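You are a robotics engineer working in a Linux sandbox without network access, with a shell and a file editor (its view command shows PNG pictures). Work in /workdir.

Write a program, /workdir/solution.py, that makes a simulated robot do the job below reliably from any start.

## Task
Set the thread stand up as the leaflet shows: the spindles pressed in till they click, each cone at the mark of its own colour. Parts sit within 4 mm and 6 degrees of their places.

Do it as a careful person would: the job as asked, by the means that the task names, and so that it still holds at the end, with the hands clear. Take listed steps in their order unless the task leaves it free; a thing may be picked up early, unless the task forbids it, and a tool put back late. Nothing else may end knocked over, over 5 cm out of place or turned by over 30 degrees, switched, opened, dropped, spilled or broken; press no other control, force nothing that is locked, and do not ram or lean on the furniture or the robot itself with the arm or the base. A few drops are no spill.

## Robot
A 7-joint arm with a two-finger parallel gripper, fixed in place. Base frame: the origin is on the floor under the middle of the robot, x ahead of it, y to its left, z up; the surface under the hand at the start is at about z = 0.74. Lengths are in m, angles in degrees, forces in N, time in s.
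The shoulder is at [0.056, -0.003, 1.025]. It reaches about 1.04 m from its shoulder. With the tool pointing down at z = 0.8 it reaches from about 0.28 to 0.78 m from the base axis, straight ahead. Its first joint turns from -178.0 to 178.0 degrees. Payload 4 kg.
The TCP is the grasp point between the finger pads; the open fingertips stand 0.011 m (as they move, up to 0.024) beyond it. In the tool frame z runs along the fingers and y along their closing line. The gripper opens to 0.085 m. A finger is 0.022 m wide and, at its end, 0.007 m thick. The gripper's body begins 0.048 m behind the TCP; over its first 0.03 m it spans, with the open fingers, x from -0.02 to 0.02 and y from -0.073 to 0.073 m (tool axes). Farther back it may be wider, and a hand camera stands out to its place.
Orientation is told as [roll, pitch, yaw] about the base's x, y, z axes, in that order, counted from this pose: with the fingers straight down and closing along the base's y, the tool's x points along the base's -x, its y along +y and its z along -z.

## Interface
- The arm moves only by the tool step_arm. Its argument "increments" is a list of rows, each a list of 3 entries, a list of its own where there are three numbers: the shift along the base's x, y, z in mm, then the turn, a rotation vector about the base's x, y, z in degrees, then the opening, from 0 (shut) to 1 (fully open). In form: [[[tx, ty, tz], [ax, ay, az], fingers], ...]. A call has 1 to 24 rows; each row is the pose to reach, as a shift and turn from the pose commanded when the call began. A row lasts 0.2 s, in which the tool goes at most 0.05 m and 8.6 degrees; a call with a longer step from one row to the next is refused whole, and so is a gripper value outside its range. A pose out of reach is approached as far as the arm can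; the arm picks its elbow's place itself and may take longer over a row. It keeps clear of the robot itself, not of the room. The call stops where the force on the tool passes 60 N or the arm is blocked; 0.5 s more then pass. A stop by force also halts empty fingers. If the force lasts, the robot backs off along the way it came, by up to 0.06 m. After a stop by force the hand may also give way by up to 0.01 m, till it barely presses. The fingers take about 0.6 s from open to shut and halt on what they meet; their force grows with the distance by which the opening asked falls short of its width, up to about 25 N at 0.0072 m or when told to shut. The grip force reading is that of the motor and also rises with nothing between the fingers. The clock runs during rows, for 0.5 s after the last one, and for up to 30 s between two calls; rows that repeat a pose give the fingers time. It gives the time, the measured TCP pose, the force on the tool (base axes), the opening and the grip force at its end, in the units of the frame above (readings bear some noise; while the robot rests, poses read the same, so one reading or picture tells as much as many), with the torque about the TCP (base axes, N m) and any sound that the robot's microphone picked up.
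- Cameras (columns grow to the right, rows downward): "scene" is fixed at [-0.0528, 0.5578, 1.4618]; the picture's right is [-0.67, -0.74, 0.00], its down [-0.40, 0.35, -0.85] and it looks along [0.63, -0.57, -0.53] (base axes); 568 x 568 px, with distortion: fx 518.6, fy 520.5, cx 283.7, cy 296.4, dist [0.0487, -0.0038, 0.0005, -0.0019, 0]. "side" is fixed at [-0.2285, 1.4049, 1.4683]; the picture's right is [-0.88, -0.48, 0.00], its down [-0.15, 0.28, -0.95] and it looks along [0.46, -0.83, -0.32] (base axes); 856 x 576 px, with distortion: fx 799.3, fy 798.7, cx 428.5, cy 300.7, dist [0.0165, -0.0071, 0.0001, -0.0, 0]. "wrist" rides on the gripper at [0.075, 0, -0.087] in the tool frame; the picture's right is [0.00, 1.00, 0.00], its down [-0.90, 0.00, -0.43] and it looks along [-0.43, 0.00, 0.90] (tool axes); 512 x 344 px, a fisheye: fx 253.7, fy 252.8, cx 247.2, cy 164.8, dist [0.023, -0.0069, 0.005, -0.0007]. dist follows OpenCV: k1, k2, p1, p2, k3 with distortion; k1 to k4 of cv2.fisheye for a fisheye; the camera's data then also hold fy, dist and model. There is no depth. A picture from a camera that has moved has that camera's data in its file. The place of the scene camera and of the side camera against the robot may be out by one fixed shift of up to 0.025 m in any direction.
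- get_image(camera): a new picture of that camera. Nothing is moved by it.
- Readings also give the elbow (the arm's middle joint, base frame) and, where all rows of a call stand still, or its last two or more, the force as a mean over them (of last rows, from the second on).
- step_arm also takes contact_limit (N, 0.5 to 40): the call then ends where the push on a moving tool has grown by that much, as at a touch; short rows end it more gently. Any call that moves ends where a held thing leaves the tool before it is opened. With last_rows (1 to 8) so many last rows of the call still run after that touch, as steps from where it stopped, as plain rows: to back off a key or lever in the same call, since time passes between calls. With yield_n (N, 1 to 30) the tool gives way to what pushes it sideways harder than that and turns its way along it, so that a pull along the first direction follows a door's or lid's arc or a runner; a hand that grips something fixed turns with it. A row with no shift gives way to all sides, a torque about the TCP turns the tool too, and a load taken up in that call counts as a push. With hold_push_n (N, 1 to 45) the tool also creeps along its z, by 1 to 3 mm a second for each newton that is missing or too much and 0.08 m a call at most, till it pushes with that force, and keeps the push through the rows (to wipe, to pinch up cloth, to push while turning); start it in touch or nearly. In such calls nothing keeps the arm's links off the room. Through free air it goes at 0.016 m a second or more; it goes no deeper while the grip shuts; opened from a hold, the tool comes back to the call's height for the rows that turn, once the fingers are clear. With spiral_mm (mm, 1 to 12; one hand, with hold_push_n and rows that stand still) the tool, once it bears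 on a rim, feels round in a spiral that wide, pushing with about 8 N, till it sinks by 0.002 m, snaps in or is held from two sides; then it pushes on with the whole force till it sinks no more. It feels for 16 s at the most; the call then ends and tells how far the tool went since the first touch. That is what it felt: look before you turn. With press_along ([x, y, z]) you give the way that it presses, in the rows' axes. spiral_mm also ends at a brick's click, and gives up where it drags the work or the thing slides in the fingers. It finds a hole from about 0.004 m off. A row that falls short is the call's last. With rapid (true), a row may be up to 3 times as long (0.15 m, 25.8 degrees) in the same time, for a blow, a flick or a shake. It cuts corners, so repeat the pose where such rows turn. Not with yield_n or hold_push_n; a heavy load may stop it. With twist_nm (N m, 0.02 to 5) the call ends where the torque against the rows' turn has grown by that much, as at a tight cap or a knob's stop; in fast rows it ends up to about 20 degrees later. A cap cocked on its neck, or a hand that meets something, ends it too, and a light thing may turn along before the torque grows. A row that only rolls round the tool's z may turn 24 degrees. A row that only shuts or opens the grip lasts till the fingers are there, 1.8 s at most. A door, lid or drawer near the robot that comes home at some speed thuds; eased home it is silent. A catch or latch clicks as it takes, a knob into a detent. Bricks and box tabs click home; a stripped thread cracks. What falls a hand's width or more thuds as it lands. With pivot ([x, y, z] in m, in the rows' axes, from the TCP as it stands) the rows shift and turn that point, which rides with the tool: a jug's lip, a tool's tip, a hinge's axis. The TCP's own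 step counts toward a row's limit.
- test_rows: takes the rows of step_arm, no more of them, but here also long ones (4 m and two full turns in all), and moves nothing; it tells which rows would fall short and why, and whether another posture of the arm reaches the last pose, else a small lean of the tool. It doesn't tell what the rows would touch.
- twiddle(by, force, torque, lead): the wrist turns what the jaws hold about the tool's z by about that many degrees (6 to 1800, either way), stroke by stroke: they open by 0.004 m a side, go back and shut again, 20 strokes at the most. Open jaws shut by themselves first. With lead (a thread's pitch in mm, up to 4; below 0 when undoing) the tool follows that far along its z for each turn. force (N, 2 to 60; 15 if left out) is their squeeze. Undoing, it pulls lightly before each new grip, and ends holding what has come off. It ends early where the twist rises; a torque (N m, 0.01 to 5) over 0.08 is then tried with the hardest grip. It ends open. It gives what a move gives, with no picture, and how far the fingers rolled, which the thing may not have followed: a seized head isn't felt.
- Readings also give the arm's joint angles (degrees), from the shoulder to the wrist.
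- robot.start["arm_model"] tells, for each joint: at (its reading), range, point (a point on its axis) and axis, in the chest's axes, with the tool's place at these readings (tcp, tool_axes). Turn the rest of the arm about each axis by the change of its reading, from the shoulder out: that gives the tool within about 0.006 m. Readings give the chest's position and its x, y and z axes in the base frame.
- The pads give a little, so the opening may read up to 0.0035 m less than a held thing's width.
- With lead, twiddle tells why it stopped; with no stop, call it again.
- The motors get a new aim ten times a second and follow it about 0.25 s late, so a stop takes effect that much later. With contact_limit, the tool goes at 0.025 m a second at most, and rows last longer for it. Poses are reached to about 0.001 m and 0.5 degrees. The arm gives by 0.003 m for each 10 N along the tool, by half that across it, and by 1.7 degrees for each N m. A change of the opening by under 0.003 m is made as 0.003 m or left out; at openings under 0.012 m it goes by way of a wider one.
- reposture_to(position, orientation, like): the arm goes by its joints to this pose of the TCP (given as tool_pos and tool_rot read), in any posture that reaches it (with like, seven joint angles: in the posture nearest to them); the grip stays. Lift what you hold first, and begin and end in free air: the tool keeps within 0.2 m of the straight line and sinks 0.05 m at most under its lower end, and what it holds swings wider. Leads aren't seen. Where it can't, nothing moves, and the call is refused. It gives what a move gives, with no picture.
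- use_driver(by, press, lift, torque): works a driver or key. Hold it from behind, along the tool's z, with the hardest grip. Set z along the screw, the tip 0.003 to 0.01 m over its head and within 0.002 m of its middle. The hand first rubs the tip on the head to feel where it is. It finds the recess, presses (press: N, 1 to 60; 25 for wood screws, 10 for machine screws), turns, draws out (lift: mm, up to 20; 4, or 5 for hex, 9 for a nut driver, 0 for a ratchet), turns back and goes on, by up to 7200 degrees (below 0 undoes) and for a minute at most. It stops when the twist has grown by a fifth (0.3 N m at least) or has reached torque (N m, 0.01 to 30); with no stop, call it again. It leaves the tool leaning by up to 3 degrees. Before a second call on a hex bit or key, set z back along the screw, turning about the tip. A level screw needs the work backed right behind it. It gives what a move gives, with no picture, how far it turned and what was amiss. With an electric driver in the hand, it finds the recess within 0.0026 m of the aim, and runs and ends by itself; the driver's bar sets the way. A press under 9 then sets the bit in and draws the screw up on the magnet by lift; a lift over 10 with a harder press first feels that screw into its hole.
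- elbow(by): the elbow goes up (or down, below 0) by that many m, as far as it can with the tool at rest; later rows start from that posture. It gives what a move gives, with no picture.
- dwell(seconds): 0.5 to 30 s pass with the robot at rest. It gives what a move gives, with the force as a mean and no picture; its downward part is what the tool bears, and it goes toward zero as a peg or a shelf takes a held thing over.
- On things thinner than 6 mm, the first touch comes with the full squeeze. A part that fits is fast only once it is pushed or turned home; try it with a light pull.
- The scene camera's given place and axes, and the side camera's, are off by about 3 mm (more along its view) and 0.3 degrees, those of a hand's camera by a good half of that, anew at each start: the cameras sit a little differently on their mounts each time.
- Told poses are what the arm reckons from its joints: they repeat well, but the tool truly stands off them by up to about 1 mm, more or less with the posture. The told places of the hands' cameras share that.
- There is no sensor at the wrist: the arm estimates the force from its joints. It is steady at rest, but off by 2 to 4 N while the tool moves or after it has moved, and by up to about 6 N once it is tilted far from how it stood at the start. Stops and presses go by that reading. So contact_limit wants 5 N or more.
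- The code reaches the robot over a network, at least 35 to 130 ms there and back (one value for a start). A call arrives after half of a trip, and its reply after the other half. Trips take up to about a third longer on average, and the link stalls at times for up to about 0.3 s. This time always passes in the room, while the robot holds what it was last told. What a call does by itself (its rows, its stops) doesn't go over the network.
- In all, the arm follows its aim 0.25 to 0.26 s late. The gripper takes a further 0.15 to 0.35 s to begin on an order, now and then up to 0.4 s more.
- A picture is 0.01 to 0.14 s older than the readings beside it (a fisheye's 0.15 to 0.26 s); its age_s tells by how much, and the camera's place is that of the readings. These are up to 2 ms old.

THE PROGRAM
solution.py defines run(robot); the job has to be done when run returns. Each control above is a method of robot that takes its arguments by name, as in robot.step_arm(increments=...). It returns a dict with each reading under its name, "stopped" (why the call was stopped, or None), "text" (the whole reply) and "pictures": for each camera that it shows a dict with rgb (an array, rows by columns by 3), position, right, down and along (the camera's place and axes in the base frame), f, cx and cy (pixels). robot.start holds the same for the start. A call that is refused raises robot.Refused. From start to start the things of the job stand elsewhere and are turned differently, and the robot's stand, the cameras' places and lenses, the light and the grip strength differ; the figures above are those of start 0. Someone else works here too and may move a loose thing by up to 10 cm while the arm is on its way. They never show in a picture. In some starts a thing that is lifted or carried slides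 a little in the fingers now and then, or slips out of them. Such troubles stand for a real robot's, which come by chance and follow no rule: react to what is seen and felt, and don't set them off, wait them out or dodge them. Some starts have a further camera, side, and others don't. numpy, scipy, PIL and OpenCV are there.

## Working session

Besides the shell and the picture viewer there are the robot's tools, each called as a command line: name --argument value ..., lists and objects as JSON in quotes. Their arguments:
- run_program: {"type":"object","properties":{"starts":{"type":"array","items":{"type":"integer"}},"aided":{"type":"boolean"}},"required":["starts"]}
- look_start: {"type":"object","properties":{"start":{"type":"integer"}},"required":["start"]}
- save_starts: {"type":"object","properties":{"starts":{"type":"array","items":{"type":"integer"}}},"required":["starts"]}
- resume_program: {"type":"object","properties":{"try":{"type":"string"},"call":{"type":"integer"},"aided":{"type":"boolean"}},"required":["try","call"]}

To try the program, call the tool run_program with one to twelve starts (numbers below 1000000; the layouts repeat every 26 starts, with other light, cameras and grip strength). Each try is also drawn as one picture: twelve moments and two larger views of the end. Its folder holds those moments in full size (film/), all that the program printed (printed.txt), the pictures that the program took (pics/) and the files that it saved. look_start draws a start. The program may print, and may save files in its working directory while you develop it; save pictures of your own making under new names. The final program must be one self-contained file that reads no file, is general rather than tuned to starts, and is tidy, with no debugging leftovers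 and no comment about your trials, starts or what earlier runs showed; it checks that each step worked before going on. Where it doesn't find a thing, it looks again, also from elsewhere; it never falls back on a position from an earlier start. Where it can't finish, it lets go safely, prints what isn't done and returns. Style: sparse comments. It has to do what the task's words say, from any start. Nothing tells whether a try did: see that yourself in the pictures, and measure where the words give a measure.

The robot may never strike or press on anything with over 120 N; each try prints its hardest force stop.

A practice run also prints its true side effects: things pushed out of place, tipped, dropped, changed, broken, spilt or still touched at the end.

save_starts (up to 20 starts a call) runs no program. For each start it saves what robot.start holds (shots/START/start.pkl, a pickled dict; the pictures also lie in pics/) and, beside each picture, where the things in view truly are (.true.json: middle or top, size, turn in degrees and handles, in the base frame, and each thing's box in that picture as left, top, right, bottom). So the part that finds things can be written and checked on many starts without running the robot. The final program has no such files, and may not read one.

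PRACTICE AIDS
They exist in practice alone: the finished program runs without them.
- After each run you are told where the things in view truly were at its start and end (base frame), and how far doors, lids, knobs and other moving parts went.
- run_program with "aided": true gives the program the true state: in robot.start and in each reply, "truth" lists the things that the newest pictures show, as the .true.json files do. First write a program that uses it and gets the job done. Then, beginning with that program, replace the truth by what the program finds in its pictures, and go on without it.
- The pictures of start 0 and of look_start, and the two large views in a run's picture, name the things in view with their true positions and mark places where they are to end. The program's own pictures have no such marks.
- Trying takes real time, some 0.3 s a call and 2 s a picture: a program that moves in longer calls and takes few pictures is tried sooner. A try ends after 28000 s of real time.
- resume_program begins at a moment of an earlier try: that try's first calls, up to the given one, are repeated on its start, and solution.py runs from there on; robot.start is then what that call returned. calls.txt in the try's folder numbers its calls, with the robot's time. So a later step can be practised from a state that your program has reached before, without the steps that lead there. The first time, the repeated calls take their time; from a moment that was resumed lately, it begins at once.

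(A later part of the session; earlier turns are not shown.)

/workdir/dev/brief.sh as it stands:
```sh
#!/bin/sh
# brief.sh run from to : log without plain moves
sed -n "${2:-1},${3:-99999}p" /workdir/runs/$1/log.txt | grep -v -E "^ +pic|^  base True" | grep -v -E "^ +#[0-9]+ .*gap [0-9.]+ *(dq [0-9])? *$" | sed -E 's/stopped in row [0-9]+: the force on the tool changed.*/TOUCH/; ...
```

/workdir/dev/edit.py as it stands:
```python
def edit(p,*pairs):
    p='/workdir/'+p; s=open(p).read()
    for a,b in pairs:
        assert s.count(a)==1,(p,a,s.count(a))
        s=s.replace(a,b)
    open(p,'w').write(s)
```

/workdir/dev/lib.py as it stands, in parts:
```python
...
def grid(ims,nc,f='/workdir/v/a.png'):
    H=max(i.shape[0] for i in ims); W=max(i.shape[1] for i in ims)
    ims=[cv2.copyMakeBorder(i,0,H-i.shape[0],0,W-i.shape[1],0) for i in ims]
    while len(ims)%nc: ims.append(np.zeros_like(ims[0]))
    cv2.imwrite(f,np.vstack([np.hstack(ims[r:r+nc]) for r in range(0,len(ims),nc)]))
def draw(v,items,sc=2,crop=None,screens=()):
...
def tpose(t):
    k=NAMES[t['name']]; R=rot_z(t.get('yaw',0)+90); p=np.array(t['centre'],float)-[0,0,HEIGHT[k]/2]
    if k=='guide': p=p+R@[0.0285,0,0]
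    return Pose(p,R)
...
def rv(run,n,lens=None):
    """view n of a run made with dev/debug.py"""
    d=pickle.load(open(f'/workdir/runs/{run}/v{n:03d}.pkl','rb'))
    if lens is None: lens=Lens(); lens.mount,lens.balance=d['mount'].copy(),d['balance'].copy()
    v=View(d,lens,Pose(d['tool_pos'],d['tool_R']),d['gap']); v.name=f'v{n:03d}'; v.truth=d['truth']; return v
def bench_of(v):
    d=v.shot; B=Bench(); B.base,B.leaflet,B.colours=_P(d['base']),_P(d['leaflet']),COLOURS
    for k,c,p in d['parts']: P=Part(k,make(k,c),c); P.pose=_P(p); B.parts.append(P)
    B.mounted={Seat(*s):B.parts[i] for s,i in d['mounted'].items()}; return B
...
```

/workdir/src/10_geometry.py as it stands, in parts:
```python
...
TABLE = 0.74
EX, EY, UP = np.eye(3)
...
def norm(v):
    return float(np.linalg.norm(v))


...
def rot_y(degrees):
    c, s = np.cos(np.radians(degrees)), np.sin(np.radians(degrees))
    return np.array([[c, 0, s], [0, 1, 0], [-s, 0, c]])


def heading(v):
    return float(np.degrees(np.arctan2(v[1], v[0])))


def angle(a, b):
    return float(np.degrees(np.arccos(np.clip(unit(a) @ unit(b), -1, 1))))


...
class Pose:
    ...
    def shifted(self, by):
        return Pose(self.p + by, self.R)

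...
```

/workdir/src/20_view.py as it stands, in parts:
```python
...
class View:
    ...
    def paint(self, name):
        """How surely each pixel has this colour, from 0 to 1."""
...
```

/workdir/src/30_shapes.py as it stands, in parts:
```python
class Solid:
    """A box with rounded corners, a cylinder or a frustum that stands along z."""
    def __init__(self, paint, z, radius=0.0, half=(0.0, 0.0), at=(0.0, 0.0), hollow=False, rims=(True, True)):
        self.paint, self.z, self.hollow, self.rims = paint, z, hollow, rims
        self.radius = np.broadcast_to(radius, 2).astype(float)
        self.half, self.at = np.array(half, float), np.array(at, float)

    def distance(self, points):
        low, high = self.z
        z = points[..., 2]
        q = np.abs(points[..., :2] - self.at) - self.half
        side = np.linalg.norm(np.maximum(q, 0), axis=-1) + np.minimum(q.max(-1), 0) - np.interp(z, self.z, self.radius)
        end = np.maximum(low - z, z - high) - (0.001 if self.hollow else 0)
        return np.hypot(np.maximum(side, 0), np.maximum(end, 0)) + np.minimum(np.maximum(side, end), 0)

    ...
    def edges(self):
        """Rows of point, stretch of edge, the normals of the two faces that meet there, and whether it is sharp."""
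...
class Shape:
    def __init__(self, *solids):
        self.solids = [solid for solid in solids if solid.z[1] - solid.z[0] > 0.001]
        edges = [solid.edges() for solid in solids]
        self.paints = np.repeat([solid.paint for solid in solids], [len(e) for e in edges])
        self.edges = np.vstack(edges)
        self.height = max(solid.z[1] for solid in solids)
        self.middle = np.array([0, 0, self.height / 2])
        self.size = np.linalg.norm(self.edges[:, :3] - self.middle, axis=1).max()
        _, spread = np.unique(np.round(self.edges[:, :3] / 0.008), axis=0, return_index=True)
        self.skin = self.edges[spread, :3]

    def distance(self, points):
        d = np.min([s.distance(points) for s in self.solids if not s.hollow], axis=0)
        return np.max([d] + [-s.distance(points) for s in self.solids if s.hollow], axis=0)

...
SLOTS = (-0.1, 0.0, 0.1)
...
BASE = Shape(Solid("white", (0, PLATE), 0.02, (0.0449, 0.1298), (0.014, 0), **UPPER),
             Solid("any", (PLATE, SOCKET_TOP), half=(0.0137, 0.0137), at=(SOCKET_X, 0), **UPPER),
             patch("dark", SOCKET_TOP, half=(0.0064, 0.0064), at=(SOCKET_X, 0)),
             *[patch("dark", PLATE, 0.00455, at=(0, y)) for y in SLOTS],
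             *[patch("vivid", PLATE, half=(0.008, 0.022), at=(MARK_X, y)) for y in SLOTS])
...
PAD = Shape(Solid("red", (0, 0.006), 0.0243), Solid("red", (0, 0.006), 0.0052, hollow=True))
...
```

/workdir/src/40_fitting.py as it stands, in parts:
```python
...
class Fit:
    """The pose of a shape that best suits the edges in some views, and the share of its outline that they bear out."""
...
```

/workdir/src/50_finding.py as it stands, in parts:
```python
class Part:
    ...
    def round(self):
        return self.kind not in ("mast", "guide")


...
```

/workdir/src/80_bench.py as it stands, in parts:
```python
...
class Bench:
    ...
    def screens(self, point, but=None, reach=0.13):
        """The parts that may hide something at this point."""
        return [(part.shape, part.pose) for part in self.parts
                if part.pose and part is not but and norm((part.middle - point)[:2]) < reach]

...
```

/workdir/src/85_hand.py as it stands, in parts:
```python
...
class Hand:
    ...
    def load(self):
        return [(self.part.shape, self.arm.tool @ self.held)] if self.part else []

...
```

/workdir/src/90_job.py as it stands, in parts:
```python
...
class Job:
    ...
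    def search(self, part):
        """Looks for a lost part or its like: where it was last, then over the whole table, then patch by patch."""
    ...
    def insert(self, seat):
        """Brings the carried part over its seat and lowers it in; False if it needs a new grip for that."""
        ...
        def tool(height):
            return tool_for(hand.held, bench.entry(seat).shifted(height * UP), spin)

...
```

```bash
cd /workdir/dev && cat > t20.py <<'EOF'
from lib import *
# t20 run n.. : pad overlay from truth (green) on zoomed picture
run=sys.argv[1]; ims=[]
for n in map(int,sys.argv[2:]):
    v=rv(run,n); t=min([t for t in v.truth if t['name']=='felt pad'],key=lambda t:norm(t['centre']-v.tool.p)); 
    ims.append(draw(v,[(PAD,tpose(t))],4,(520,520))); print(n,t['centre'],t['tilt'],v.lens.mount*1e3)
grid(ims,3)
EOF
python3 t20.py 009_start6 39 40 41 43 45 46
```

```text
39 [0.514, 0.163, 0.758] 0 [ 1.68  0.9  -3.23 -6.95 -1.02 -2.87]
40 [0.514, 0.163, 0.758] 0 [ 1.68  0.9  -3.23 -6.95 -1.02 -2.87]
41 [0.514, 0.163, 0.758] 0 [ 1.68  0.9  -3.23 -6.95 -1.02 -2.87]
43 [0.512, 0.164, 0.808] 1 [ 1.68  0.9  -3.23 -6.95 -1.02 -2.87]
45 [0.614, -0.199, 0.847] 1 [ 1.68  0.9  -3.23 -6.95 -1.02 -2.87]
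46 [0.612, -0.2, 0.83] 12 [ 1.68  0.9  -3.23 -6.95 -1.02 -2.87]
```

View /workdir/v/a.png

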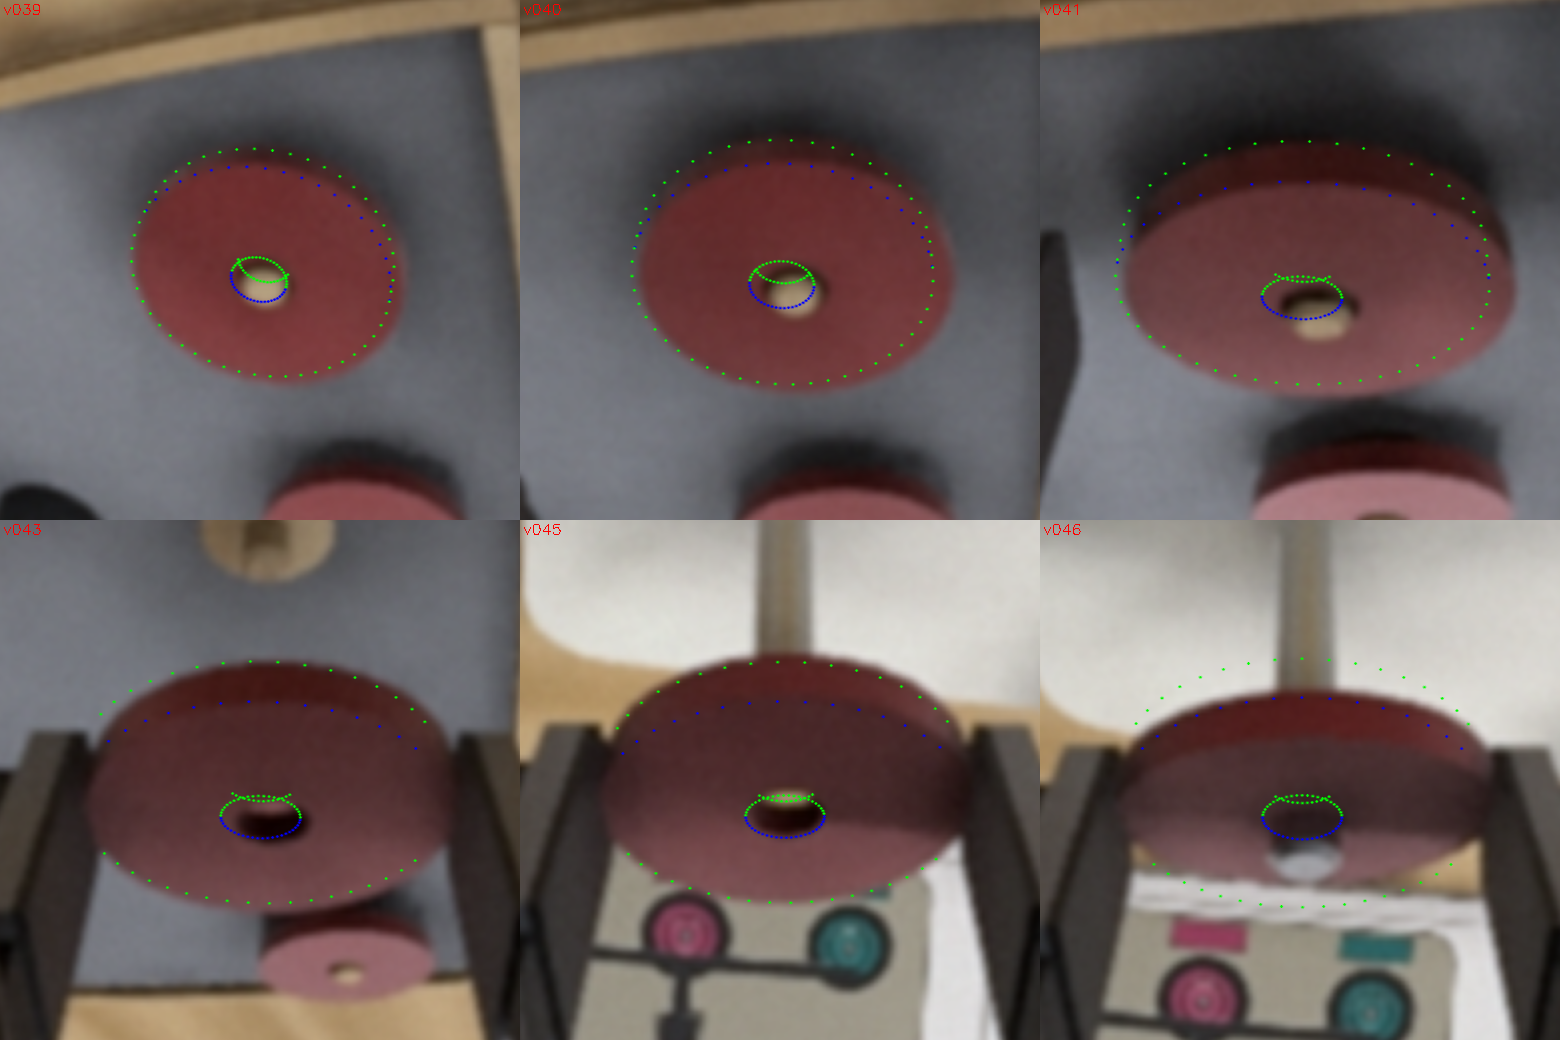

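```bash
cd /workdir/dev && python3 - <<'EOF'
import json,glob,collections
S=collections.defaultdict(lambda:collections.defaultdict(set))
for i in range(26):
    for f in glob.glob(f'/workdir/shots/{i}/**/*.true.json',recursive=True):
        for t in json.load(open(f))['things']:
            if 'size' in t: S[t['name']][tuple(t['size'])].add(i)
for n,d in S.items(): print(n,{k:(sorted(v) if len(v)<20 else len(v)) for k,v in d.items()})
EOF
cat > t21.py <<'EOF'
from lib import *
# apparent pad radius: fit with truth position fixed except small shift; per run
import re
for run in sys.argv[1:]:
    L=open(f'/workdir/runs/{run}/log.txt').read().split('\n'); out=[]
    for i,l in enumerate(L):
        if l.startswith('  track pad') and len(re.search(r'by (\S+)',l)[1].split(','))==3:
            ns=[int(re.search(r'v(\d+)',x)[1]) for x in L[:i] if 'pic v' in x][-3:]
            lens=rv(run,ns[-1]).lens; V=[rv(run,n,lens) for n in ns]
            t=min([t for t in V[-1].truth if t['name']=='felt pad'],key=lambda t:norm(t['centre']-V[-1].tool.p))
            if t['tilt']>3: continue
            best=[]
            for r in np.arange(.0235,.0262,.0003):
                sh=Shape(Solid("red", (0, 0.006), r), Solid("red", (0, 0.006), 0.0052, hollow=True))
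                f=Fit(sh,tpose(t),V,.003,(2,2,.01)); best.append((f.support,r*1e3,(f.pose@sh.middle-t['centre'])*1e3))
            b=max(best,key=lambda x:x[0]); z=min(best,key=lambda x:abs(x[2][2]))
            out.append(f'[best r {b[1]:.1f} s {b[0]:.2f} e {b[2]} | z0 r {z[1]:.1f}]')
    print(run,f'f {V[0].focal[0]:.0f}',*out[:3])
EOF
python3 t21.py 009_start{0,1,6,8,9,14,15,20}
```

```text
guide mast {(0.012, 0.012, 0.25): 26}
thread guide {(0.222, 0.081, 0.024): 26}
felt pad {(0.05, 0.048, 0.006): 26}
cone holder {(0.032, 0.03, 0.045): 26}
teal thread cone {(0.054, 0.054, 0.108): 26}
pink thread cone {(0.054, 0.054, 0.108): 26}
yellow thread cone {(0.054, 0.054, 0.108): 26}
spool spindle {(0.009, 0.009, 0.094): 26}
spindle tray {(0.25, 0.31, 0.041): [0, 5, 24]}
thread stand base {(0.3, 0.13, 0.047): [1, 3, 4, 6, 7, 10, 12, 17, 18, 19, 20, 22, 24]}
cone tray {(0.25, 0.31, 0.024): [3, 8, 10, 11, 13, 14, 18, 23]}
009_start0 f 254 [best r 25.0 s 0.62 e [-0.32  1.24 -0.19] | z0 r 24.7] [best r 24.7 s 0.61 e [0.22 0.98 0.38] | z0 r 25.0] [best r 25.3 s 0.58 e [ 0.69  3.1  -1.26] | z0 r 24.1]
009_start1 f 254 [best r 25.0 s 0.63 e [-0.8  -0.16 -0.53] | z0 r 24.4] [best r 24.7 s 0.62 e [-0.13 -0.7   0.21] | z0 r 25.0] [best r 24.7 s 0.63 e [-0.46 -0.73 -0.17] | z0 r 24.4]
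009_start6 f 254 [best r 25.0 s 0.56 e [-2.52 -0.4   2.12] | z0 r 26.2]
009_start8 f 254 [best r 24.4 s 0.19 e [ 1.03 -0.57  2.06] | z0 r 25.3]
009_start9 f 254 [best r 25.0 s 0.59 e [-0.53  0.02 -0.35] | z0 r 24.7] [best r 24.4 s 0.51 e [-1.66 -1.23  2.1 ] | z0 r 25.9] [best r 25.0 s 0.47 e [ 0.14 -0.17 -0.1 ] | z0 r 25.0]
009_start14 f 254 [best r 25.0 s 0.58 e [-0.6  -0.65  1.08] | z0 r 25.9] [best r 24.7 s 0.63 e [-0.5  -1.57  1.44] | z0 r 25.6] [best r 25.3 s 0.52 e [0.84 0.83 0.2 ] | z0 r 25.6]
009_start15 f 254 [best r 24.7 s 0.60 e [-1.19 -0.26  1.23] | z0 r 25.6] [best r 24.7 s 0.58 e [-2.11 -1.1   2.05] | z0 r 25.9] [best r 24.7 s 0.59 e [-1.97 -1.31  1.78] | z0 r 26.2]
009_start20 f 254 [best r 25.0 s 0.60 e [ 0.6   0.42 -0.21] | z0 r 24.7] [best r 25.0 s 0.60 e [ 1.37  0.72 -0.23] | z0 r 24.7] [best r 24.7 s 0.62 e [ 0.02 -1.    0.79] | z0 r 25.3]
```

```bash
cd /workdir && for s in 0 1 6 8 9 14 15 20; do echo "-- $s"; grep -E "^calib 1[0-9]" runs/009_start$s/log.txt | cut -c1-120; python3 - $s <<'EOF'
import re,sys,numpy as np
np.set_printoptions(precision=1,suppress=True)
L=open(f'/workdir/runs/009_start{sys.argv[1]}/log.txt').read().split('\n')
o=[]
for k in ('spindle','pad','holder','cone'):
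    E=[[float(x) for x in re.search(r'ERR (\S+)',l)[1].split(',')] for l in L if l.startswith('  track') and k+' proof' in l and 'ERR' in l and len(re.search(r'by (\S+)',l)[1].split(','))==3]
    if E: o.append(f'{k} {np.median(E,0)}')
B=[[float(x) for x in l.split()[2].split(',')] for l in L if l.startswith('  base True')]
print('  ',*o,'base',np.median(B,0))
EOF
done
```

```text
-- 0
calib 12 -3.6,0.6,2.5,-2.0,1.9,0.1 base 614.1,-149.3 0.03 sup 0.79 780.2,-128.6,744.3
   spindle [ 1.2 -0.1 -0.1] pad [-0.2  0.5  0.7] holder [0.  1.  0.6] cone [-0.3  0.6  0.2] base [ 614.2 -149.4]
-- 1
calib 12 0.3,-2.0,3.8,-1.0,0.8,-1.6 base 613.8,-150.2 0.08 sup 0.74 779.0,-150.8,745.7
   spindle [ 0.4  0.  -1.1] pad [-0.7 -1.2  0.3] holder [-0.6 -0.8  0.3] cone [ 0.  -0.8 -0.8] base [ 613.8 -150.4]
-- 6
calib 12 1.7,0.9,-3.2,-6.9,-1.0,-2.9 base 611.8,-100.4 -0.07 sup 0.64 778.4,-102.2,745.3
   spindle [-2.   0.4  1.2] pad [-2.9 -1.4  3. ] base [611.5 -99.8]
-- 8
calib 12 -0.2,-0.6,-1.0,-5.1,3.5,0.3 base 615.0,-149.4 0.05 sup 0.70 787.7,-181.3,745.2
   spindle [1.4 0.8 0.5] pad [ 1.2 -1.1  2.5] base [ 614.7 -149.3]
-- 9
calib 12 -1.5,-0.9,-0.3,-1.6,-0.0,3.8 base 663.8,-100.3 0.04 sup 0.77 831.3,-116.2,744.5
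   spindle [-0.6 -0.3  0.3] pad [-1.1 -1.3  1.1] holder [-0.3 -0.4  0.3] cone [-0.2  0.2  0.1] base [ 663.9 -100.7]
-- 14
calib 12 -0.3,0.7,2.2,-2.7,0.7,5.4 base 613.7,-0.5 -0.01 sup 0.74 779.8,0.6,744.2
   spindle [ 0.5 -1.3  0.6] pad [-0.7 -1.6  2. ] base [613.9  -0.8]
-- 15
calib 12 0.9,1.6,-2.6,5.4,1.6,3.1 base 613.2,-49.6 0.09 sup 0.67 778.8,-50.5,744.6
   spindle [-0.2  0.6  1. ] pad [-1.9 -1.3  2.2] holder [-1.7  0.2  1.8] cone [-1.6  0.6  0.8] base [613.2 -49.7]
-- 20
calib 12 -1.6,-0.8,-0.5,-2.4,4.4,-0.8 base 615.4,-100.0 -0.02 sup 0.77 785.0,-82.7,744.2
   spindle [1.6 0.2 0. ] pad [-0.1 -0.5  0.7] holder [0.6 0.3 0.7] cone [ 2.5  0.2 -1.2] base [615.1 -99.6]
```

```bash
cd /workdir && L=runs/009_start8/log.txt; n=$(grep -n "== mount pad" $L | head -1 | cut -d: -f1); dev/brief.sh 009_start8 $n | head -22; L=runs/009_start14/log.txt; n=$(grep -n "== mount pad" $L | head -1 | cut -d: -f1); dev/brief.sh 009_start14 $n | grep -v -E "^ #|plan|sink from" | head -62
```

```text
== mount pad ('pad', 0) try 1 t 204.7 call 115
 plan pad lean 20 h 0.003 at 529.2,91.8,759.5 tilt 1.7 ERR 1.2,0.8,1.5 tt 0
 track pad proof 0.48 by 0.45,0.53 at 528.9,89.8,760.9 tilt 0.5 ERR 0.9,-1.2,2.9 tt 0 
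 #124 t226 step 530.1,85.5,773.6 r -0,-20,110 F 2,-1,3 gap 66.4 cl8   
 track pad proof 0.43 by 0.42,0.52,0.38 at 529.2,89.9,760.5 tilt 1.3 ERR 1.2,-1.1,2.5 tt 0 
 load True sup 0.59 fm -0.5,-0.8,1.6 at 529.2,91.1,809.1 tilt 0.6 ERR 0.2,0.1,1.1 tt 0 foot 529.2,91.2,806.1
 load True sup 0.49 fm -1.1,0.1,0.9 at 615.5,-249.3,868.5 tilt 0.4 ERR -1.5,0.7,1.5 tt 0 foot 615.5,-249.3,865.5
 load True sup 0.56 fm -1.0,-0.1,1.3 at 615.4,-250.0,848.3 tilt 0.2 ERR -0.6,0.0,1.3 tt 1 foot 615.4,-250.0,845.3
 sink from entry 615.2,-249.8,840.0
 #137 t241 step 609.7,-249.6,849.9 r 0,-20,0 F 0,0,4 gap 47.5 cl6  stopped in row 2: the held thing left the tool; the commanded pose is  
 load True sup 0.04 fm 0.0,0.0,0.0 at 616.1,-249.5,840.4 tilt 33.0 head 0 ERR 1.1,0.5,2.4 tt 37 foot 614.4,-249.5,837.8
 #140 t243 step 609.8,-249.5,849.9 r 0,-20,0 F 0,-0,4 gap 47.5 cl6   
 load True sup 0.72 fm -0.4,0.0,-0.0 at 616.6,-249.5,840.4 tilt 32.7 head 1 ERR 1.6,0.5,2.4 tt 37 foot 615.0,-249.5,837.9
 sink False short 64.5
 load True sup 0.77 fm 2.2,-0.0,1.1 at 614.5,-249.4,864.8 tilt 2.2 ERR -3.5,0.6,0.8 tt 3 foot 614.4,-249.4,861.8
 load True sup 0.71 fm 2.1,-0.0,1.1 at 615.7,-249.2,848.6 tilt 0.2 ERR -3.3,0.8,0.6 tt 1 foot 615.7,-249.2,845.6
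 sink from entry 615.3,-249.6,840.0
 #150 t257 step 604.1,-249.7,840.4 r 1,-55,-0 F 2,-1,2 gap 46.8 cl6   
 load True sup 0.03 fm 0.0,0.0,0.0 at 617.4,-249.6,837.0 tilt 60.6 head -0 ERR -1.6,0.4,-0.0 tt 65 foot 614.8,-249.6,835.5
 sink False short 44.8
== park call 152
!! SETBACK there is no room to set the pad down call 152
== mount pad ('pad', 0) try 1 t 213.8 call 123
 track pad proof 0.52 by 0.51,0.56 at 512.6,260.8,760.9 tilt 0.8 ERR -1.4,-2.2,2.9 tt 0 
 track pad proof 0.55 by 0.49,0.54,0.61 at 513.0,261.4,759.9 tilt 1.1 ERR -1.0,-1.6,1.9 tt 0 
 load True sup 0.45 fm -0.7,-0.1,1.7 at 513.6,263.1,808.5 tilt 0.6 ERR -0.4,-0.9,0.5 tt 0 foot 513.6,263.1,805.5
 load True sup 0.52 fm -0.8,-0.7,1.2 at 614.7,-101.7,868.7 tilt 0.1 ERR -0.3,-0.7,0.7 tt 1 foot 614.7,-101.7,865.7
 load True sup 0.55 fm -0.7,-0.6,1.2 at 614.6,-101.4,849.3 tilt 0.3 ERR -0.4,-1.4,1.3 tt 1 foot 614.6,-101.4,846.3
 load True sup 0.49 fm -0.4,-0.5,-0.9 at 614.4,-100.9,835.8 tilt 3.5 ERR 0.4,-0.9,0.8 tt 5 foot 614.2,-101.0,832.8
 load True sup 0.49 fm -0.4,-0.6,-0.9 at 614.3,-100.9,835.9 tilt 3.5 ERR 0.3,-0.9,0.9 tt 5 foot 614.2,-101.0,832.9
 sink True short -0.2
 track pad proof 0.19 by 0.03,0.70 at 612.9,-101.3,766.0 tilt 1.3 ERR -1.1,-1.3,3.0 tt 0 LOST
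 track pad proof 0.21 by 0.69,0.04 at 612.1,-102.5,782.6 tilt 1.7 ERR -1.9,-2.5,19.6 tt 0 
!! SETBACK the pad at the yellow mark does not sit right call 153
== mount pad ('pad', 0) try 2 t 258.7 call 154
 track pad proof 0.63 by 0.62,0.67 at 612.1,-101.4,767.0 tilt 3.2 ERR -1.9,-1.4,4.0 tt 0 
 track pad proof 0.61 by 0.60,0.62 at 612.8,-101.4,765.5 tilt 2.6 ERR -1.2,-1.4,2.5 tt 0 
 track pad proof 0.60 by 0.49,0.62,0.61 at 612.9,-101.6,765.1 tilt 1.6 ERR -1.1,-1.6,2.1 tt 0 
 load False sup 0.01 fm 0.0,0.0,0.0 at 613.6,-101.3,848.2 tilt 2.6 ERR -0.4,-1.3,85.2 tt 0 foot 613.7,-101.3,845.2
!! SETBACK the pad slipped from the fingers call 171
== search pad call 172
 detect pad at 614.2,-100.9,764.0 tilt 3.3 ERR 0.2,-0.9,1.0 tt 0
== mount pad ('pad', 0) try 3 t 291.4 call 179
 done Seat(kind='pad', slot=0) True clicked False
== mount pad ('pad', 1) try 1 t 291.4 call 179
 track pad proof 0.33 by 0.29,0.45 at 530.5,340.7,759.1 tilt 2.8 ERR 0.5,-0.3,1.1 tt 0 
 track pad proof 0.48 by 0.23,0.50,0.57 at 530.3,340.1,759.4 tilt 1.6 ERR 0.3,-0.9,1.4 tt 0 
 load True sup 0.61 fm -0.0,-0.4,1.3 at 531.2,340.8,808.4 tilt 0.9 ERR 0.2,-0.2,0.4 tt 0 foot 531.3,340.8,805.4
 load True sup 0.58 fm -0.2,-0.6,0.9 at 613.6,-0.7,868.4 tilt 0.3 ERR -0.4,-0.7,0.4 tt 1 foot 613.6,-0.7,865.4
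 load True sup 0.64 fm -0.2,-0.6,1.0 at 614.2,-1.3,849.4 tilt 0.2 ERR 0.2,-0.3,0.4 tt 1 foot 614.2,-1.3,846.4
 load True sup 0.60 fm 0.2,-0.8,1.1 at 614.5,-0.8,833.9 tilt 0.6 ERR 0.5,-0.8,0.9 tt 2 foot 614.5,-0.8,830.9
 sink True short 0.1
 track pad proof 0.65 by 0.66,0.64 at 612.4,-1.3,765.8 tilt 1.6 ERR -0.6,-1.3,2.8 tt 0 
 trueup sup 0.46 at 614.4,-0.7,793.1 tilt 0.4 ERR 0.4,-0.7,0.1 tt 0 top 614.7,-0.9,840.1
 done Seat(kind='pad', slot=1) True clicked False
== mount pad ('pad', 2) try 1 t 333.4 call 206
 track pad proof 0.47 by 0.44,0.54 at 545.4,416.7,761.1 tilt 1.0 ERR -0.6,-2.3,3.1 tt 0 
 track pad proof 0.53 by 0.44,0.52,0.61 at 545.7,417.1,760.3 tilt 0.9 ERR -0.3,-1.9,2.3 tt 0 
 load True sup 0.56 fm -0.7,-0.3,1.0 at 545.7,417.5,809.2 tilt 0.5 ERR -0.3,-1.5,1.2 tt 0 foot 545.7,417.6,806.2
 load True sup 0.52 fm -0.6,-0.6,1.4 at 614.6,99.3,867.2 tilt 0.4 ERR -0.4,-1.7,1.2 tt 1 foot 614.6,99.3,864.2
 load True sup 0.62 fm -0.6,-0.3,1.3 at 613.6,100.3,849.2 tilt 0.3 ERR -0.4,-1.7,1.2 tt 0 foot 613.6,100.3,846.2
 load True sup 0.31 fm 0.0,0.0,0.0 at 609.6,96.3,831.4 tilt 58.9 head 40 ERR -4.4,-3.7,-0.6 tt 10 foot 607.6,94.7,829.9
 load True sup 0.40 fm -0.1,0.0,0.2 at 609.7,96.4,831.3 tilt 58.9 head 39 ERR -4.3,-3.6,-0.7 tt 10 foot 607.7,94.8,829.7
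 sink False short 62.7
== park call 230
!! SETBACK there is no room to set the pad down call 230
== park call 231
!! SETBACK there is no room to set the pad down call 231
== park call 232
!! SETBACK there is no room to set the pad down call 232
== park call 233
!! SETBACK there is no room to set the pad down call 233
== park call 234
!! SETBACK there is no room to set the pad down call 234
== park call 235
!! SETBACK there is no room to set the pad down call 235
== park call 235
!! SETBACK there is no room to set the pad down call 235
== park call 235
!! SETBACK there is no room to set the pad down call 235
== park call 235
!! SETBACK there is no room to set the pad down call 235
== park call 235
!! SETBACK there is no room to set the pad down call 235
```

```bash
cd /workdir/dev && cat > t22.py <<'EOF'
from lib import *
import re
# per-view base fits and calibration variants
for run in sys.argv[1:]:
    L=open(f'/workdir/runs/{run}/log.txt').read(); n=int(re.findall(r'pic v(\d+)',L[:L.index('calib 12')])[-1])
    lens=rv(run,n+1).lens; V=[rv(run,i,lens) for i in range(1,n+1)]
    t=[t for v in V for t in v.truth if t['name']=='thread stand base'][0]; B=Pose([t['centre'][0]-.014,t['centre'][1],TABLE])
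    print(run,'mount',lens.mount*1e3)
    for v in V:
        f=Fit(BASE,B,[v],(.003,.003,.003),(.05,.05,.5)); 
        if f.lengths[0]>250: print('  ',v.name,(f.pose.p-B.p)*1e3,f'{f.pose.yaw:.2f} sup {f.support:.2f} len {f.lengths[0]:.0f} tool',v.tool.p*1e3, round(heading(v.tool.R@EY)-90),round(angle(v.tool.axis,-UP)))
    for zs in (.0005,.002):
      for rep in range(2):
        f=Fit(BASE,B,V,(.004,.004,zs),(.1,.1,1),lens=lens,rounds=4)
      print('  recal',zs,lens.mount*1e3,(f.pose.p-B.p)*1e3,f'tilt {f.pose.tilt:.2f}',round(f.support,3))
EOF
python3 t22.py 009_start6 009_start8 009_start20
```

```text
009_start6 mount [ 1.68  0.9  -3.23 -6.95 -1.02 -2.87]
   v001 [-1.41  0.65  0.88] -0.11 sup 0.59 len 338 tool [ 275.9 -406.8 1070.4] -47 12
   v002 [-1.83 -0.59  2.33] -0.18 sup 0.67 len 528 tool [ 401.8 -307.2 1070.1] -27 12
   v003 [-1.7   0.93  1.57] -0.09 sup 0.72 len 638 tool [ 486.6 -171.8 1069.7] -7 12
   v004 [-1.61  0.68  1.71] -0.09 sup 0.74 len 669 tool [ 520.     0.4 1069.7] 15 12
   v005 [-1.99 -1.78  1.33] -0.18 sup 0.72 len 516 tool [ 492.1  157.9 1070.1] 35 12
   v007 [-2.22 -1.22  1.77] -0.29 sup 0.81 len 1072 tool [ 613.7 -101.7  920.2] 10 0
   v008 [-2.51 -0.82  3.07] -0.19 sup 0.64 len 1169 tool [ 556.3 -111.1  842. ] 10 35
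   v009 [-2.22  0.35  1.32] -0.11 sup 0.84 len 1308 tool [ 613.1 -101.8  839.6] 10 0
   v010 [-2.08 -0.56  2.15] -0.20 sup 0.77 len 1197 tool [ 612.3 -114.7  839.2] 84 10
   v011 [-2.52 -0.16  2.29] 0.13 sup 0.87 len 1426 tool [577.2 -87.8 842.2] -200 25
   v012 [-1.85 -0.72  2.08] -0.16 sup 0.84 len 1287 tool [ 613.1 -101.1  910.6] -201 0
  recal 0.0005 [ 1.69  0.89 -3.22 -6.96 -1.03 -2.88] [-2.21 -0.36  2.16] tilt 0.19 0.642
  recal 0.002 [ 1.73  0.94 -3.37 -7.01 -1.11 -2.87] [-2.24 -0.37  2.31] tilt 0.19 0.642
009_start8 mount [-0.24 -0.6  -1.03 -5.09  3.48  0.26]
   v002 [ 1.59  0.53 -0.35] 0.08 sup 0.75 len 402 tool [ 492.6  157.1 1069.9] 35 12
   v003 [ 0.93  0.68 -0.67] -0.10 sup 0.78 len 649 tool [ 520.4   -0.2 1069.8] 15 12
   v004 [0.6  0.74 0.81] 0.15 sup 0.75 len 654 tool [ 486.7 -172.9 1069.8] -7 12
   v005 [ 0.22 -0.13  0.5 ] 0.14 sup 0.71 len 568 tool [ 401.1 -307.8 1070. ] -27 12
   v006 [0.46 1.18 0.98] 0.13 sup 0.65 len 427 tool [ 275.8 -406.6 1070.1] -47 12
   v007 [1.42 0.65 1.14] 0.03 sup 0.82 len 1080 tool [ 614.3 -150.   919.8] 5 0
   v008 [0.28 0.27 0.95] -0.01 sup 0.66 len 1193 tool [ 557.3 -154.8  842. ] 5 35
   v009 [1.21 0.41 0.86] 0.03 sup 0.85 len 1301 tool [ 614.2 -149.8  839.9] 5 0
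   v010 [0.47 0.66 0.11] 0.05 sup 0.79 len 1199 tool [ 611.8 -163.3  838.9] 80 10
   v011 [1.34 0.97 0.8 ] 0.10 sup 0.90 len 1437 tool [ 579.6 -133.5  842.1] -205 25
   v012 [0.71 0.72 0.57] 0.02 sup 0.86 len 1304 tool [ 614.8 -149.8  910.4] -205 0
  recal 0.0005 [-0.24 -0.6  -1.03 -5.08  3.51  0.25] [0.99 0.61 0.67] tilt 0.09 0.699
  recal 0.002 [-0.24 -0.58 -1.07 -5.09  3.51  0.25] [0.98 0.61 0.71] tilt 0.09 0.699
009_start20 mount [-1.63 -0.75 -0.48 -2.42  4.39 -0.83]
   v002 [ 1.6  -0.41 -0.34] -0.01 sup 0.79 len 522 tool [ 492.4  157.3 1070.2] 35 12
   v003 [ 0.91 -0.33 -0.28] -0.00 sup 0.80 len 671 tool [ 520.1   -0.  1070.1] 15 12
   v004 [ 0.96 -0.76  0.53] 0.01 sup 0.78 len 638 tool [ 486.3 -172.8 1070.1] -7 12
   v005 [1.09 0.33 0.73] 0.07 sup 0.76 len 525 tool [ 401.6 -307.7 1070.3] -27 12
   v006 [ 0.13 -0.41 -1.89] 0.10 sup 0.68 len 339 tool [ 275.9 -406.3 1070.2] -47 12
   v007 [ 1.3  -0.12  0.25] -0.02 sup 0.86 len 1065 tool [ 615.  -100.5  919.8] 10 0
   v008 [0.92 0.36 0.13] -0.02 sup 0.66 len 1183 tool [ 558.3 -109.8  841.5] 10 35
   v009 [ 1.35  0.38 -0.16] -0.01 sup 0.87 len 1314 tool [ 614.9 -100.4  839.7] 10 0
   v010 [ 1.66 -0.04 -0.15] -0.07 sup 0.84 len 1187 tool [ 613.8 -114.8  838.8] 85 10
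   v011 [ 1.43 -0.11 -0.02] -0.09 sup 0.91 len 1431 tool [579.1 -86.8 841.6] -200 25
   v012 [1.15 0.04 0.01] -0.06 sup 0.89 len 1305 tool [ 614.9 -100.   909.6] -200 0
  recal 0.0005 [-1.63 -0.76 -0.48 -2.45  4.39 -0.84] [ 1.39  0.02 -0.11] tilt 0.12 0.774
  recal 0.002 [-1.63 -0.76 -0.47 -2.45  4.39 -0.84] [ 1.39  0.02 -0.12] tilt 0.12 0.773
```

```bash
cd /workdir && python3 - <<'EOF'
import re,numpy as np,collections
np.set_printoptions(precision=1,suppress=True,linewidth=200)
for s in (0,1,6,8,9,14,15,20):
    D=collections.defaultdict(list); tt=collections.defaultdict(set)
    for l in open(f'runs/009_start{s}/log.txt'):
        if l.startswith('== mount'): m=re.search(r"\('(\w+)', (\w+)\)",l); kind,slot=m[1],m[2]
        if l.startswith('  trueup') and kind in('spindle','pad'):
            at=np.array(re.search(r'at (\S+)',l)[1].split(','),float); top=np.array(re.search(r'top (\S+)',l)[1].split(','),float)
            D[slot].append((top-at)[:2]*2); m=re.search(r'truetilt (\d+)',l); tt[slot].add(m and m[1])
    print(s,*[f"| {' '.join(str(x) for x in v)} tt{''.join(map(str,tt[k]))}" for k,v in sorted(D.items())])
EOF
```

```text
0 | [ 1.  -0.2] [0.2 0.2] [0.4 0. ] tt0 | [0.2 0. ] [0. 0.] tt0 | [0. 0.] [-0.2  0.2] tt0
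1 | [-0.2  0. ] [-0.6  0.2] tt0 | [-0.6  0. ] [-1.  0.] tt0 | [-0.6  0. ] [-1.  -0.2] tt0
6 | [1.2 0. ] tt0 | [ 1.  -0.2] tt0 | [1.8 0.6] [0.6 0.2] tt0
8 | [ 0.4 -0.4] tt0 | [ 0.2 -0.4] tt0 | [ 0.  -0.2] tt0
9 | [-0.4  0.2] [0. 0.] tt0 | [ 0.  -0.2] [ 0.  -0.4] tt0 | [0.4 0. ] [0.2 0. ] tt0
14 | [ 1.2 -0.4] [ 0.8 -0.2] tt0 | [0.6 0.2] [ 0.6 -0.4] tt0 | [ 0.4 -0.2] tt0
15 | [0.8 0.2] [0.6 0.4] tt0 | [0.6 0.4] [0.2 0.4] tt0 | [1.2 1. ] [0.4 0.4] [0.2 0.6] tt0
20 | [ 0.2 -0.2] [-0.4 -0.2] tt0 | [ 0.8 -0.4] [0. 0.] [ 0.  -0.4] tt0 | [1.2 0.6] [0.2 0. ] [-0.4 -0.4] tt0
```

```bash
cd /workdir && cat > /tmp/e.py <<'EOF'
import sys; sys.path.insert(0,'/workdir/dev')
from edit import edit
edit('src/30_shapes.py',
 ("""    def __init__(self, *solids):
        self.solids =""","""    def __init__(self, *solids, squash=1.0):
        self.scale = np.array([1, squash, 1])
        self.solids ="""),
 ("""        self.edges = np.vstack(edges)
""","""        self.edges = np.vstack(edges)
        self.edges[:, :6] *= np.tile(self.scale, 2)
"""),
 ("""        d = np.min([s.distance(points) for s in self.solids if not s.hollow], axis=0)
""","""        points = points / self.scale
        d = np.min([s.distance(points) for s in self.solids if not s.hollow], axis=0)
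"""))
EOF
python3 /tmp/e.py; cd dev; cat > t23.py <<'EOF'
from lib import *
import re
# pad in hand vs. base in the same view
C=[]
for run in [f'009_start{s}' for s in (0,1,6,8,9,14,15,20)]+['008_start1']:
    L=open(f'/workdir/runs/{run}/log.txt').read().split('\n'); kind=None
    for i,l in enumerate(L):
        if l.startswith('== mount'): kind=l.split()[2]
        if kind=='pad' and l.startswith(' sink from'):
            ns=[int(re.search(r'v(\d+)',x)[1]) for x in L[:i] if 'pic v' in x][-2:]
            V=[rv(run,n) for n in ns]; B=bench_of(V[1]); h=V[1].shot['held']
            tb=[t for t in V[1].truth if t['name']=='thread stand base']
            tp=[min([t for t in v.truth if t['name']=='felt pad'],key=lambda t:norm(t['centre']-v.tool.p)) for v in V]
            ts=min([t for t in V[1].truth if t['name']=='spool spindle'],key=lambda t:norm((t['centre']-V[1].tool.p)[:2]))
            f=Fit(BASE,B.base,V,(.002,.002,.002),(.05,.05,.5),screens=B.screens(B.base.p,reach=.2)+[(PAD,V[1].tool@Pose(*h[1]))])
            hole=min((f.pose@[0,y,0] for y in SLOTS),key=lambda p:norm((p-ts['centre'])[:2])); off=hole-[*ts['centre'][:2],TABLE]
            if tp[1]['tilt']<3: C.append((run,V,Pose(*h[2]),tp,off))
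print(len(C))
for r,sq,hr,sz in ((.0243,1,.0052,.004),(.025,1,.0052,.004),(.025,.935,.0052,.004),(.025,.935,.0052,.001),(.0247,.935,.0052,.004),(.0253,.935,.0052,.004),(.025,.935,.005,.004),(.025,.96,.0052,.004)):
    sh=Shape(Solid("red", (0, 0.006), r), Solid("red", (0, 0.006), hr, hollow=True),squash=sq); E=[];S=[]
    for run,V,held,tp,off in C:
        for v,t in zip(V,tp):
            pose=v.tool@held; cl=v.tool.R@EY; axes=np.column_stack([np.cross(cl,pose.axis),cl,pose.axis])
            f=Fit(sh,pose,[v],(.0015,.0007,sz),(.4,2.5,.01),axes,pose@sh.middle); E.append((f.pose@sh.middle-t['centre']-off)*1e3); S.append(f.support)
    print(r,sq,hr,sz,'mean',np.mean(E,0),'std',np.std(E,0),'max',np.abs(E).max(0),'sup',np.mean(S).round(3),np.min(S).round(2))
EOF
python3 t23.py
```

```text
25
0.0243 1 0.0052 0.004 mean [ 0.26  0.16 -0.32] std [1.27 0.46 0.66] max [5.01 1.39 1.56] sup 0.643 0.49
0.025 1 0.0052 0.004 mean [ 1.46  0.48 -1.1 ] std [1.48 0.49 0.61] max [4.93 1.93 2.15] sup 0.62 0.49
0.025 0.935 0.0052 0.004 mean [-0.81 -0.15  0.56] std [1.09 0.54 0.72] max [5.02 1.67 2.29] sup 0.661 0.42
0.025 0.935 0.0052 0.001 mean [-0.92 -0.19  0.64] std [1.08 0.57 0.71] max [4.99 1.83 2.58] sup 0.659 0.42
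0.0247 0.935 0.0052 0.004 mean [-1.45 -0.34  0.99] std [0.99 0.61 0.77] max [5.03 2.14 2.94] sup 0.656 0.42
0.0253 0.935 0.0052 0.004 mean [-0.18  0.04  0.14] std [1.17 0.48 0.67] max [4.96 1.2  1.85] sup 0.662 0.46
0.025 0.935 0.005 0.004 mean [-0.83 -0.14  0.56] std [1.09 0.54 0.72] max [5.02 1.69 2.3 ] sup 0.661 0.45
0.025 0.96 0.0052 0.004 mean [ 0.22  0.15 -0.2 ] std [1.24 0.47 0.65] max [4.96 1.4  1.53] sup 0.66 0.48
```

```bash
cd /workdir/dev; cat >> t23.py <<'EOF'
sh=Shape(Solid("red", (0, 0.006), .025), Solid("red", (0, 0.006), .0052, hollow=True),squash=.95); ims=[]
for run,V,held,tp,off in C:
    o=[]
    for v,t in zip(V,tp):
        pose=v.tool@held; cl=v.tool.R@EY; axes=np.column_stack([np.cross(cl,pose.axis),cl,pose.axis])
        f=Fit(sh,pose,[v],(.0015,.0007,.004),(.4,2.5,.01),axes,pose@sh.middle); e=(f.pose@sh.middle-t['centre']-off)*1e3; o+=[e,f'{f.support:.2f}']
    print(run,v.name,*o,'off',off*1e3,'prior',(pose@sh.middle-t['centre']-off)*1e3,f'gap {v.gap*1e3:.1f}')
    if abs(e[0])>1.4: ims.append(draw(v,[(sh,f.pose)],3,(400,400)))
grid(ims,4)
EOF
sed -i 's/^for r,sq,hr,sz in .*/for r,sq,hr,sz in ():/' t23.py; python3 t23.py
```

```text
25
009_start0 v044 [-1.29 -0.28  0.62] 0.65 [-1.29  0.33  1.15] 0.65 off [0.52 0.43 0.14] prior [ 0.32 -0.12  0.69] gap 47.2
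009_start0 v053 [1.11 0.67 0.03] 0.72 [ 0.96 -0.25 -0.14] 0.78 off [ 0.41  0.7  -0.08] prior [-0.06 -1.    1.31] gap 47.2
009_start0 v062 [ 1.01  0.17 -0.52] 0.65 [ 1.12  1.23 -0.18] 0.67 off [ 0.46  0.78 -0.21] prior [0.33 0.17 0.91] gap 46.9
009_start1 v042 [-0.19  0.71 -0.04] 0.61 [0.   0.05 0.23] 0.59 off [-0.33  0.04 -0.89] prior [-1.79 -1.    0.8 ] gap 47.1
009_start1 v051 [-0.98  0.69  0.46] 0.74 [-0.42  0.69  0.41] 0.76 off [-0.2  -0.07 -0.86] prior [-1.8   0.48  1.98] gap 46.8
009_start1 v060 [-0.1   0.17 -0.37] 0.72 [ 0.17 -0.19 -0.07] 0.70 off [-0.03  0.01 -0.72] prior [-1.16 -0.81  0.66] gap 46.5
009_start6 v045 [-0.41  0.37  0.09] 0.46 [-0.83 -0.44 -0.26] 0.62 off [-2.52  0.14  2.13] prior [-1.55 -1.18  1.1 ] gap 46.8
009_start8 v045 [-0.54  0.4  -0.74] 0.61 [ 0.33 -0.33 -0.93] 0.65 off [0.76 0.6  1.12] prior [-2.8  -0.48  1.08] gap 46.8
009_start8 v049 [-4.99 -0.24 -0.17] 0.79 [-4.8  -0.12 -0.46] 0.72 off [0.86 0.82 0.99] prior [-3.96 -0.04  1.94] gap 46.8
009_start9 v042 [-0.22  0.63 -0.14] 0.62 [-0.13  0.4   0.1 ] 0.62 off [ 0.11 -1.   -0.22] prior [-1.79  1.26  0.93] gap 47.5
009_start9 v051 [-0.98  0.25  0.63] 0.58 [-0.69 -0.38  0.67] 0.70 off [ 0.31 -0.5  -0.38] prior [-2.88 -0.27  2.64] gap 47.3
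009_start9 v061 [-0.02  0.47  0.37] 0.69 [-0.21 -0.11  0.23] 0.74 off [-0.02 -0.41 -0.79] prior [-1.93  0.3   1.5 ] gap 45.1
009_start14 v046 [ 1.38  0.5  -1.4 ] 0.62 [ 1.24 -0.33 -0.75] 0.65 off [-0.21 -0.88  1.22] prior [-1.45 -0.34  0.94] gap 45.2
009_start14 v065 [ 0.17 -0.08 -0.62] 0.58 [ 0.41  0.37 -0.49] 0.67 off [-0.11 -0.68  0.95] prior [-0.57  0.61  0.31] gap 46.8
009_start14 v074 [ 0.17 -0.96  0.42] 0.59 [ 0.09 -1.17  0.53] 0.64 off [-0.07 -0.33  0.48] prior [-1.29 -1.85  1.69] gap 46.8
009_start15 v044 [-0.12 -0.21  0.49] 0.63 [0.53 0.19 0.53] 0.66 off [-1.12  0.83  0.33] prior [-0.09 -0.88  1.85] gap 46.8
009_start15 v063 [ 0.25 -0.17  0.23] 0.68 [ 0.62  0.19 -0.02] 0.65 off [-1.14  0.64  0.69] prior [-0.74 -2.2   1.85] gap 46.8
009_start15 v075 [-1.22 -0.48  1.75] 0.52 [-0.88 -0.88  1.79] 0.63 off [-1.18  0.67  0.39] prior [-0.23 -1.86  3.19] gap 46.8
009_start20 v046 [-0.07  0.61 -0.31] 0.53 [ 0.35 -0.05 -1.11] 0.62 off [0.9  0.34 0.44] prior [-1.58 -0.11 -0.9 ] gap 47.2
009_start20 v056 [ 0.77  0.34 -0.25] 0.69 [ 0.37  0.28 -0.2 ] 0.71 off [0.98 0.43 0.09] prior [-1.22  0.37 -0.85] gap 46.8
009_start20 v065 [-0.52 -0.59  0.72] 0.67 [-0.81 -0.64  0.99] 0.68 off [ 0.61  0.57 -0.03] prior [-2.18 -0.79  1.24] gap 47.2
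008_start1 v044 [ 0.27 -0.21 -0.54] 0.62 [ 0.28 -0.15  0.09] 0.65 off [-0.17 -0.06  0.6 ] prior [-0.37 -0.3   0.08] gap 47.7
008_start1 v053 [ 1.02 -0.01 -0.08] 0.75 [ 0.23  0.29 -0.76] 0.76 off [-0.14 -0.07  0.34] prior [-0.33  0.32 -0.9 ] gap 47.1
008_start1 v062 [ 0.73  0.45 -0.21] 0.73 [ 0.78  0.66 -0.14] 0.75 off [-0.42 -0.35 -0.07] prior [-0.2   0.52  0.16] gap 47.1
008_start1 v065 [-0.64 -0.35  1.15] 0.71 [-0.5  -0.42  1.46] 0.72 off [-0.29 -0.42  0.1 ] prior [-2.45 -0.64 -0.23] gap 47.1
```

```bash
cd /workdir/dev; cat > t24.py <<'EOF'
from lib import *
sh=Shape(Solid("red", (0, 0.006), .025), Solid("red", (0, 0.006), .0052, hollow=True),squash=.95); ims=[]
for run,n in (('009_start6',46),('009_start14',75),('009_start8',46),('009_start8',50)):
    v=rv(run,n); h=v.shot['held']; nominal=Pose(*h[2]); point=h[3]*UP; cl=v.tool.R@EY
    t=min([t for t in v.truth if t['name']=='felt pad'],key=lambda t:norm(t['centre']-v.tool.p)); print(run,t['centre'],t['tilt'])
    pivot=nominal@point; F=[]
    for a in range(-60,61,15):
        pose=v.tool@(Pose(pivot,rot_y(a))@nominal.shifted(-pivot)); axes=np.column_stack([np.cross(cl,pose.axis),cl,pose.axis])
        f=Fit(sh,pose,[v],(.0024,.0004,.012),(.4,7.5,.01),axes,pose@point); F.append(f)
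        print('  ',a,f'{f.support:.2f} {f.pose.tilt:.0f} {heading(f.pose.axis):.0f}',f.pose@point*1e3,end=';')
    print()
    ims.append(draw(v,[(sh,max(F,key=lambda f:f.support).pose)],3,(400,400))); ims.append(cv2.cvtColor((cv2.resize(v.paint('red'),None,fx=1,fy=1)*255).astype(np.uint8),cv2.COLOR_GRAY2BGR)[:,56:456])
grid(ims,4)
EOF
python3 t24.py
```

```text
009_start6 [0.612, -0.2, 0.83] 12
   -60 0.03 67 -170 [ 630.92 -196.53  825.81];   -45 0.04 50 -170 [ 613.65 -199.73  841.53];   -30 0.03 29 -170 [ 591.01 -203.91  861.69];   -15 0.07 3 -165 [ 604.35 -201.17  843.28];   0 0.29 12 11 [ 609.69 -199.99  832.33];   15 0.29 12 11 [ 609.32 -200.06  832.6 ];   30 0.29 12 10 [ 608.94 -200.1   832.8 ];   45 0.34 59 10 [ 606.38 -200.69  829.89];   60 0.34 59 10 [ 605.96 -200.77  830.2 ];
009_start14 [0.614, 0.1, 0.832] 10
   -60 0.05 69 -140 [632.14 114.67 824.2 ];   -45 0.03 53 -140 [616.08 100.97 835.84];   -30 0.02 29 -140 [601.89  89.8  857.9 ];   -15 0.03 7 -141 [608.75  94.9  845.59];   0 0.33 10 36 [613.71  98.89 833.29];   15 0.33 11 36 [613.25  98.55 833.66];   30 0.33 11 36 [612.89  98.29 833.94];   45 0.37 58 40 [609.28  95.92 831.65];   60 0.38 58 40 [608.94  95.69 831.92];
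009_start8 [0.615, -0.25, 0.838] 37
   -60 0.04 61 180 [ 618.41 -249.34  829.61];   -45 0.03 46 180 [ 619.62 -249.4   829.41];   -30 0.01 22 180 [ 624.27 -249.45  816.55];   -15 0.00 7 -180 [ 616.67 -249.47  825.66];   0 0.04 11 0 [ 613.9  -249.54  834.31];   15 0.76 33 0 [ 616.35 -249.49  840.17];   30 0.72 30 0 [ 617.05 -249.48  841.22];   45 0.74 33 0 [ 617.3  -249.48  839.53];   60 0.08 50 0 [ 610.86 -249.52  835.46];
009_start8 [0.619, -0.25, 0.837] 65
   -60 0.45 64 -180 [ 616.11 -249.65  839.73];   -45 0.44 63 -180 [ 615.58 -249.63  839.77];   -30 0.44 62 -180 [ 615.1  -249.64  839.81];   -15 0.10 26 -179 [ 610.09 -249.74  851.36];   0 0.04 7 -2 [ 614.36 -249.68  848.31];   15 0.04 8 -2 [ 617.62 -249.71  848.76];   30 0.45 54 -0 [ 615.08 -249.6   836.27];   45 0.46 55 -0 [ 615.58 -249.62  836.35];   60 0.40 61 -0 [ 618.45 -249.82  837.01];
```

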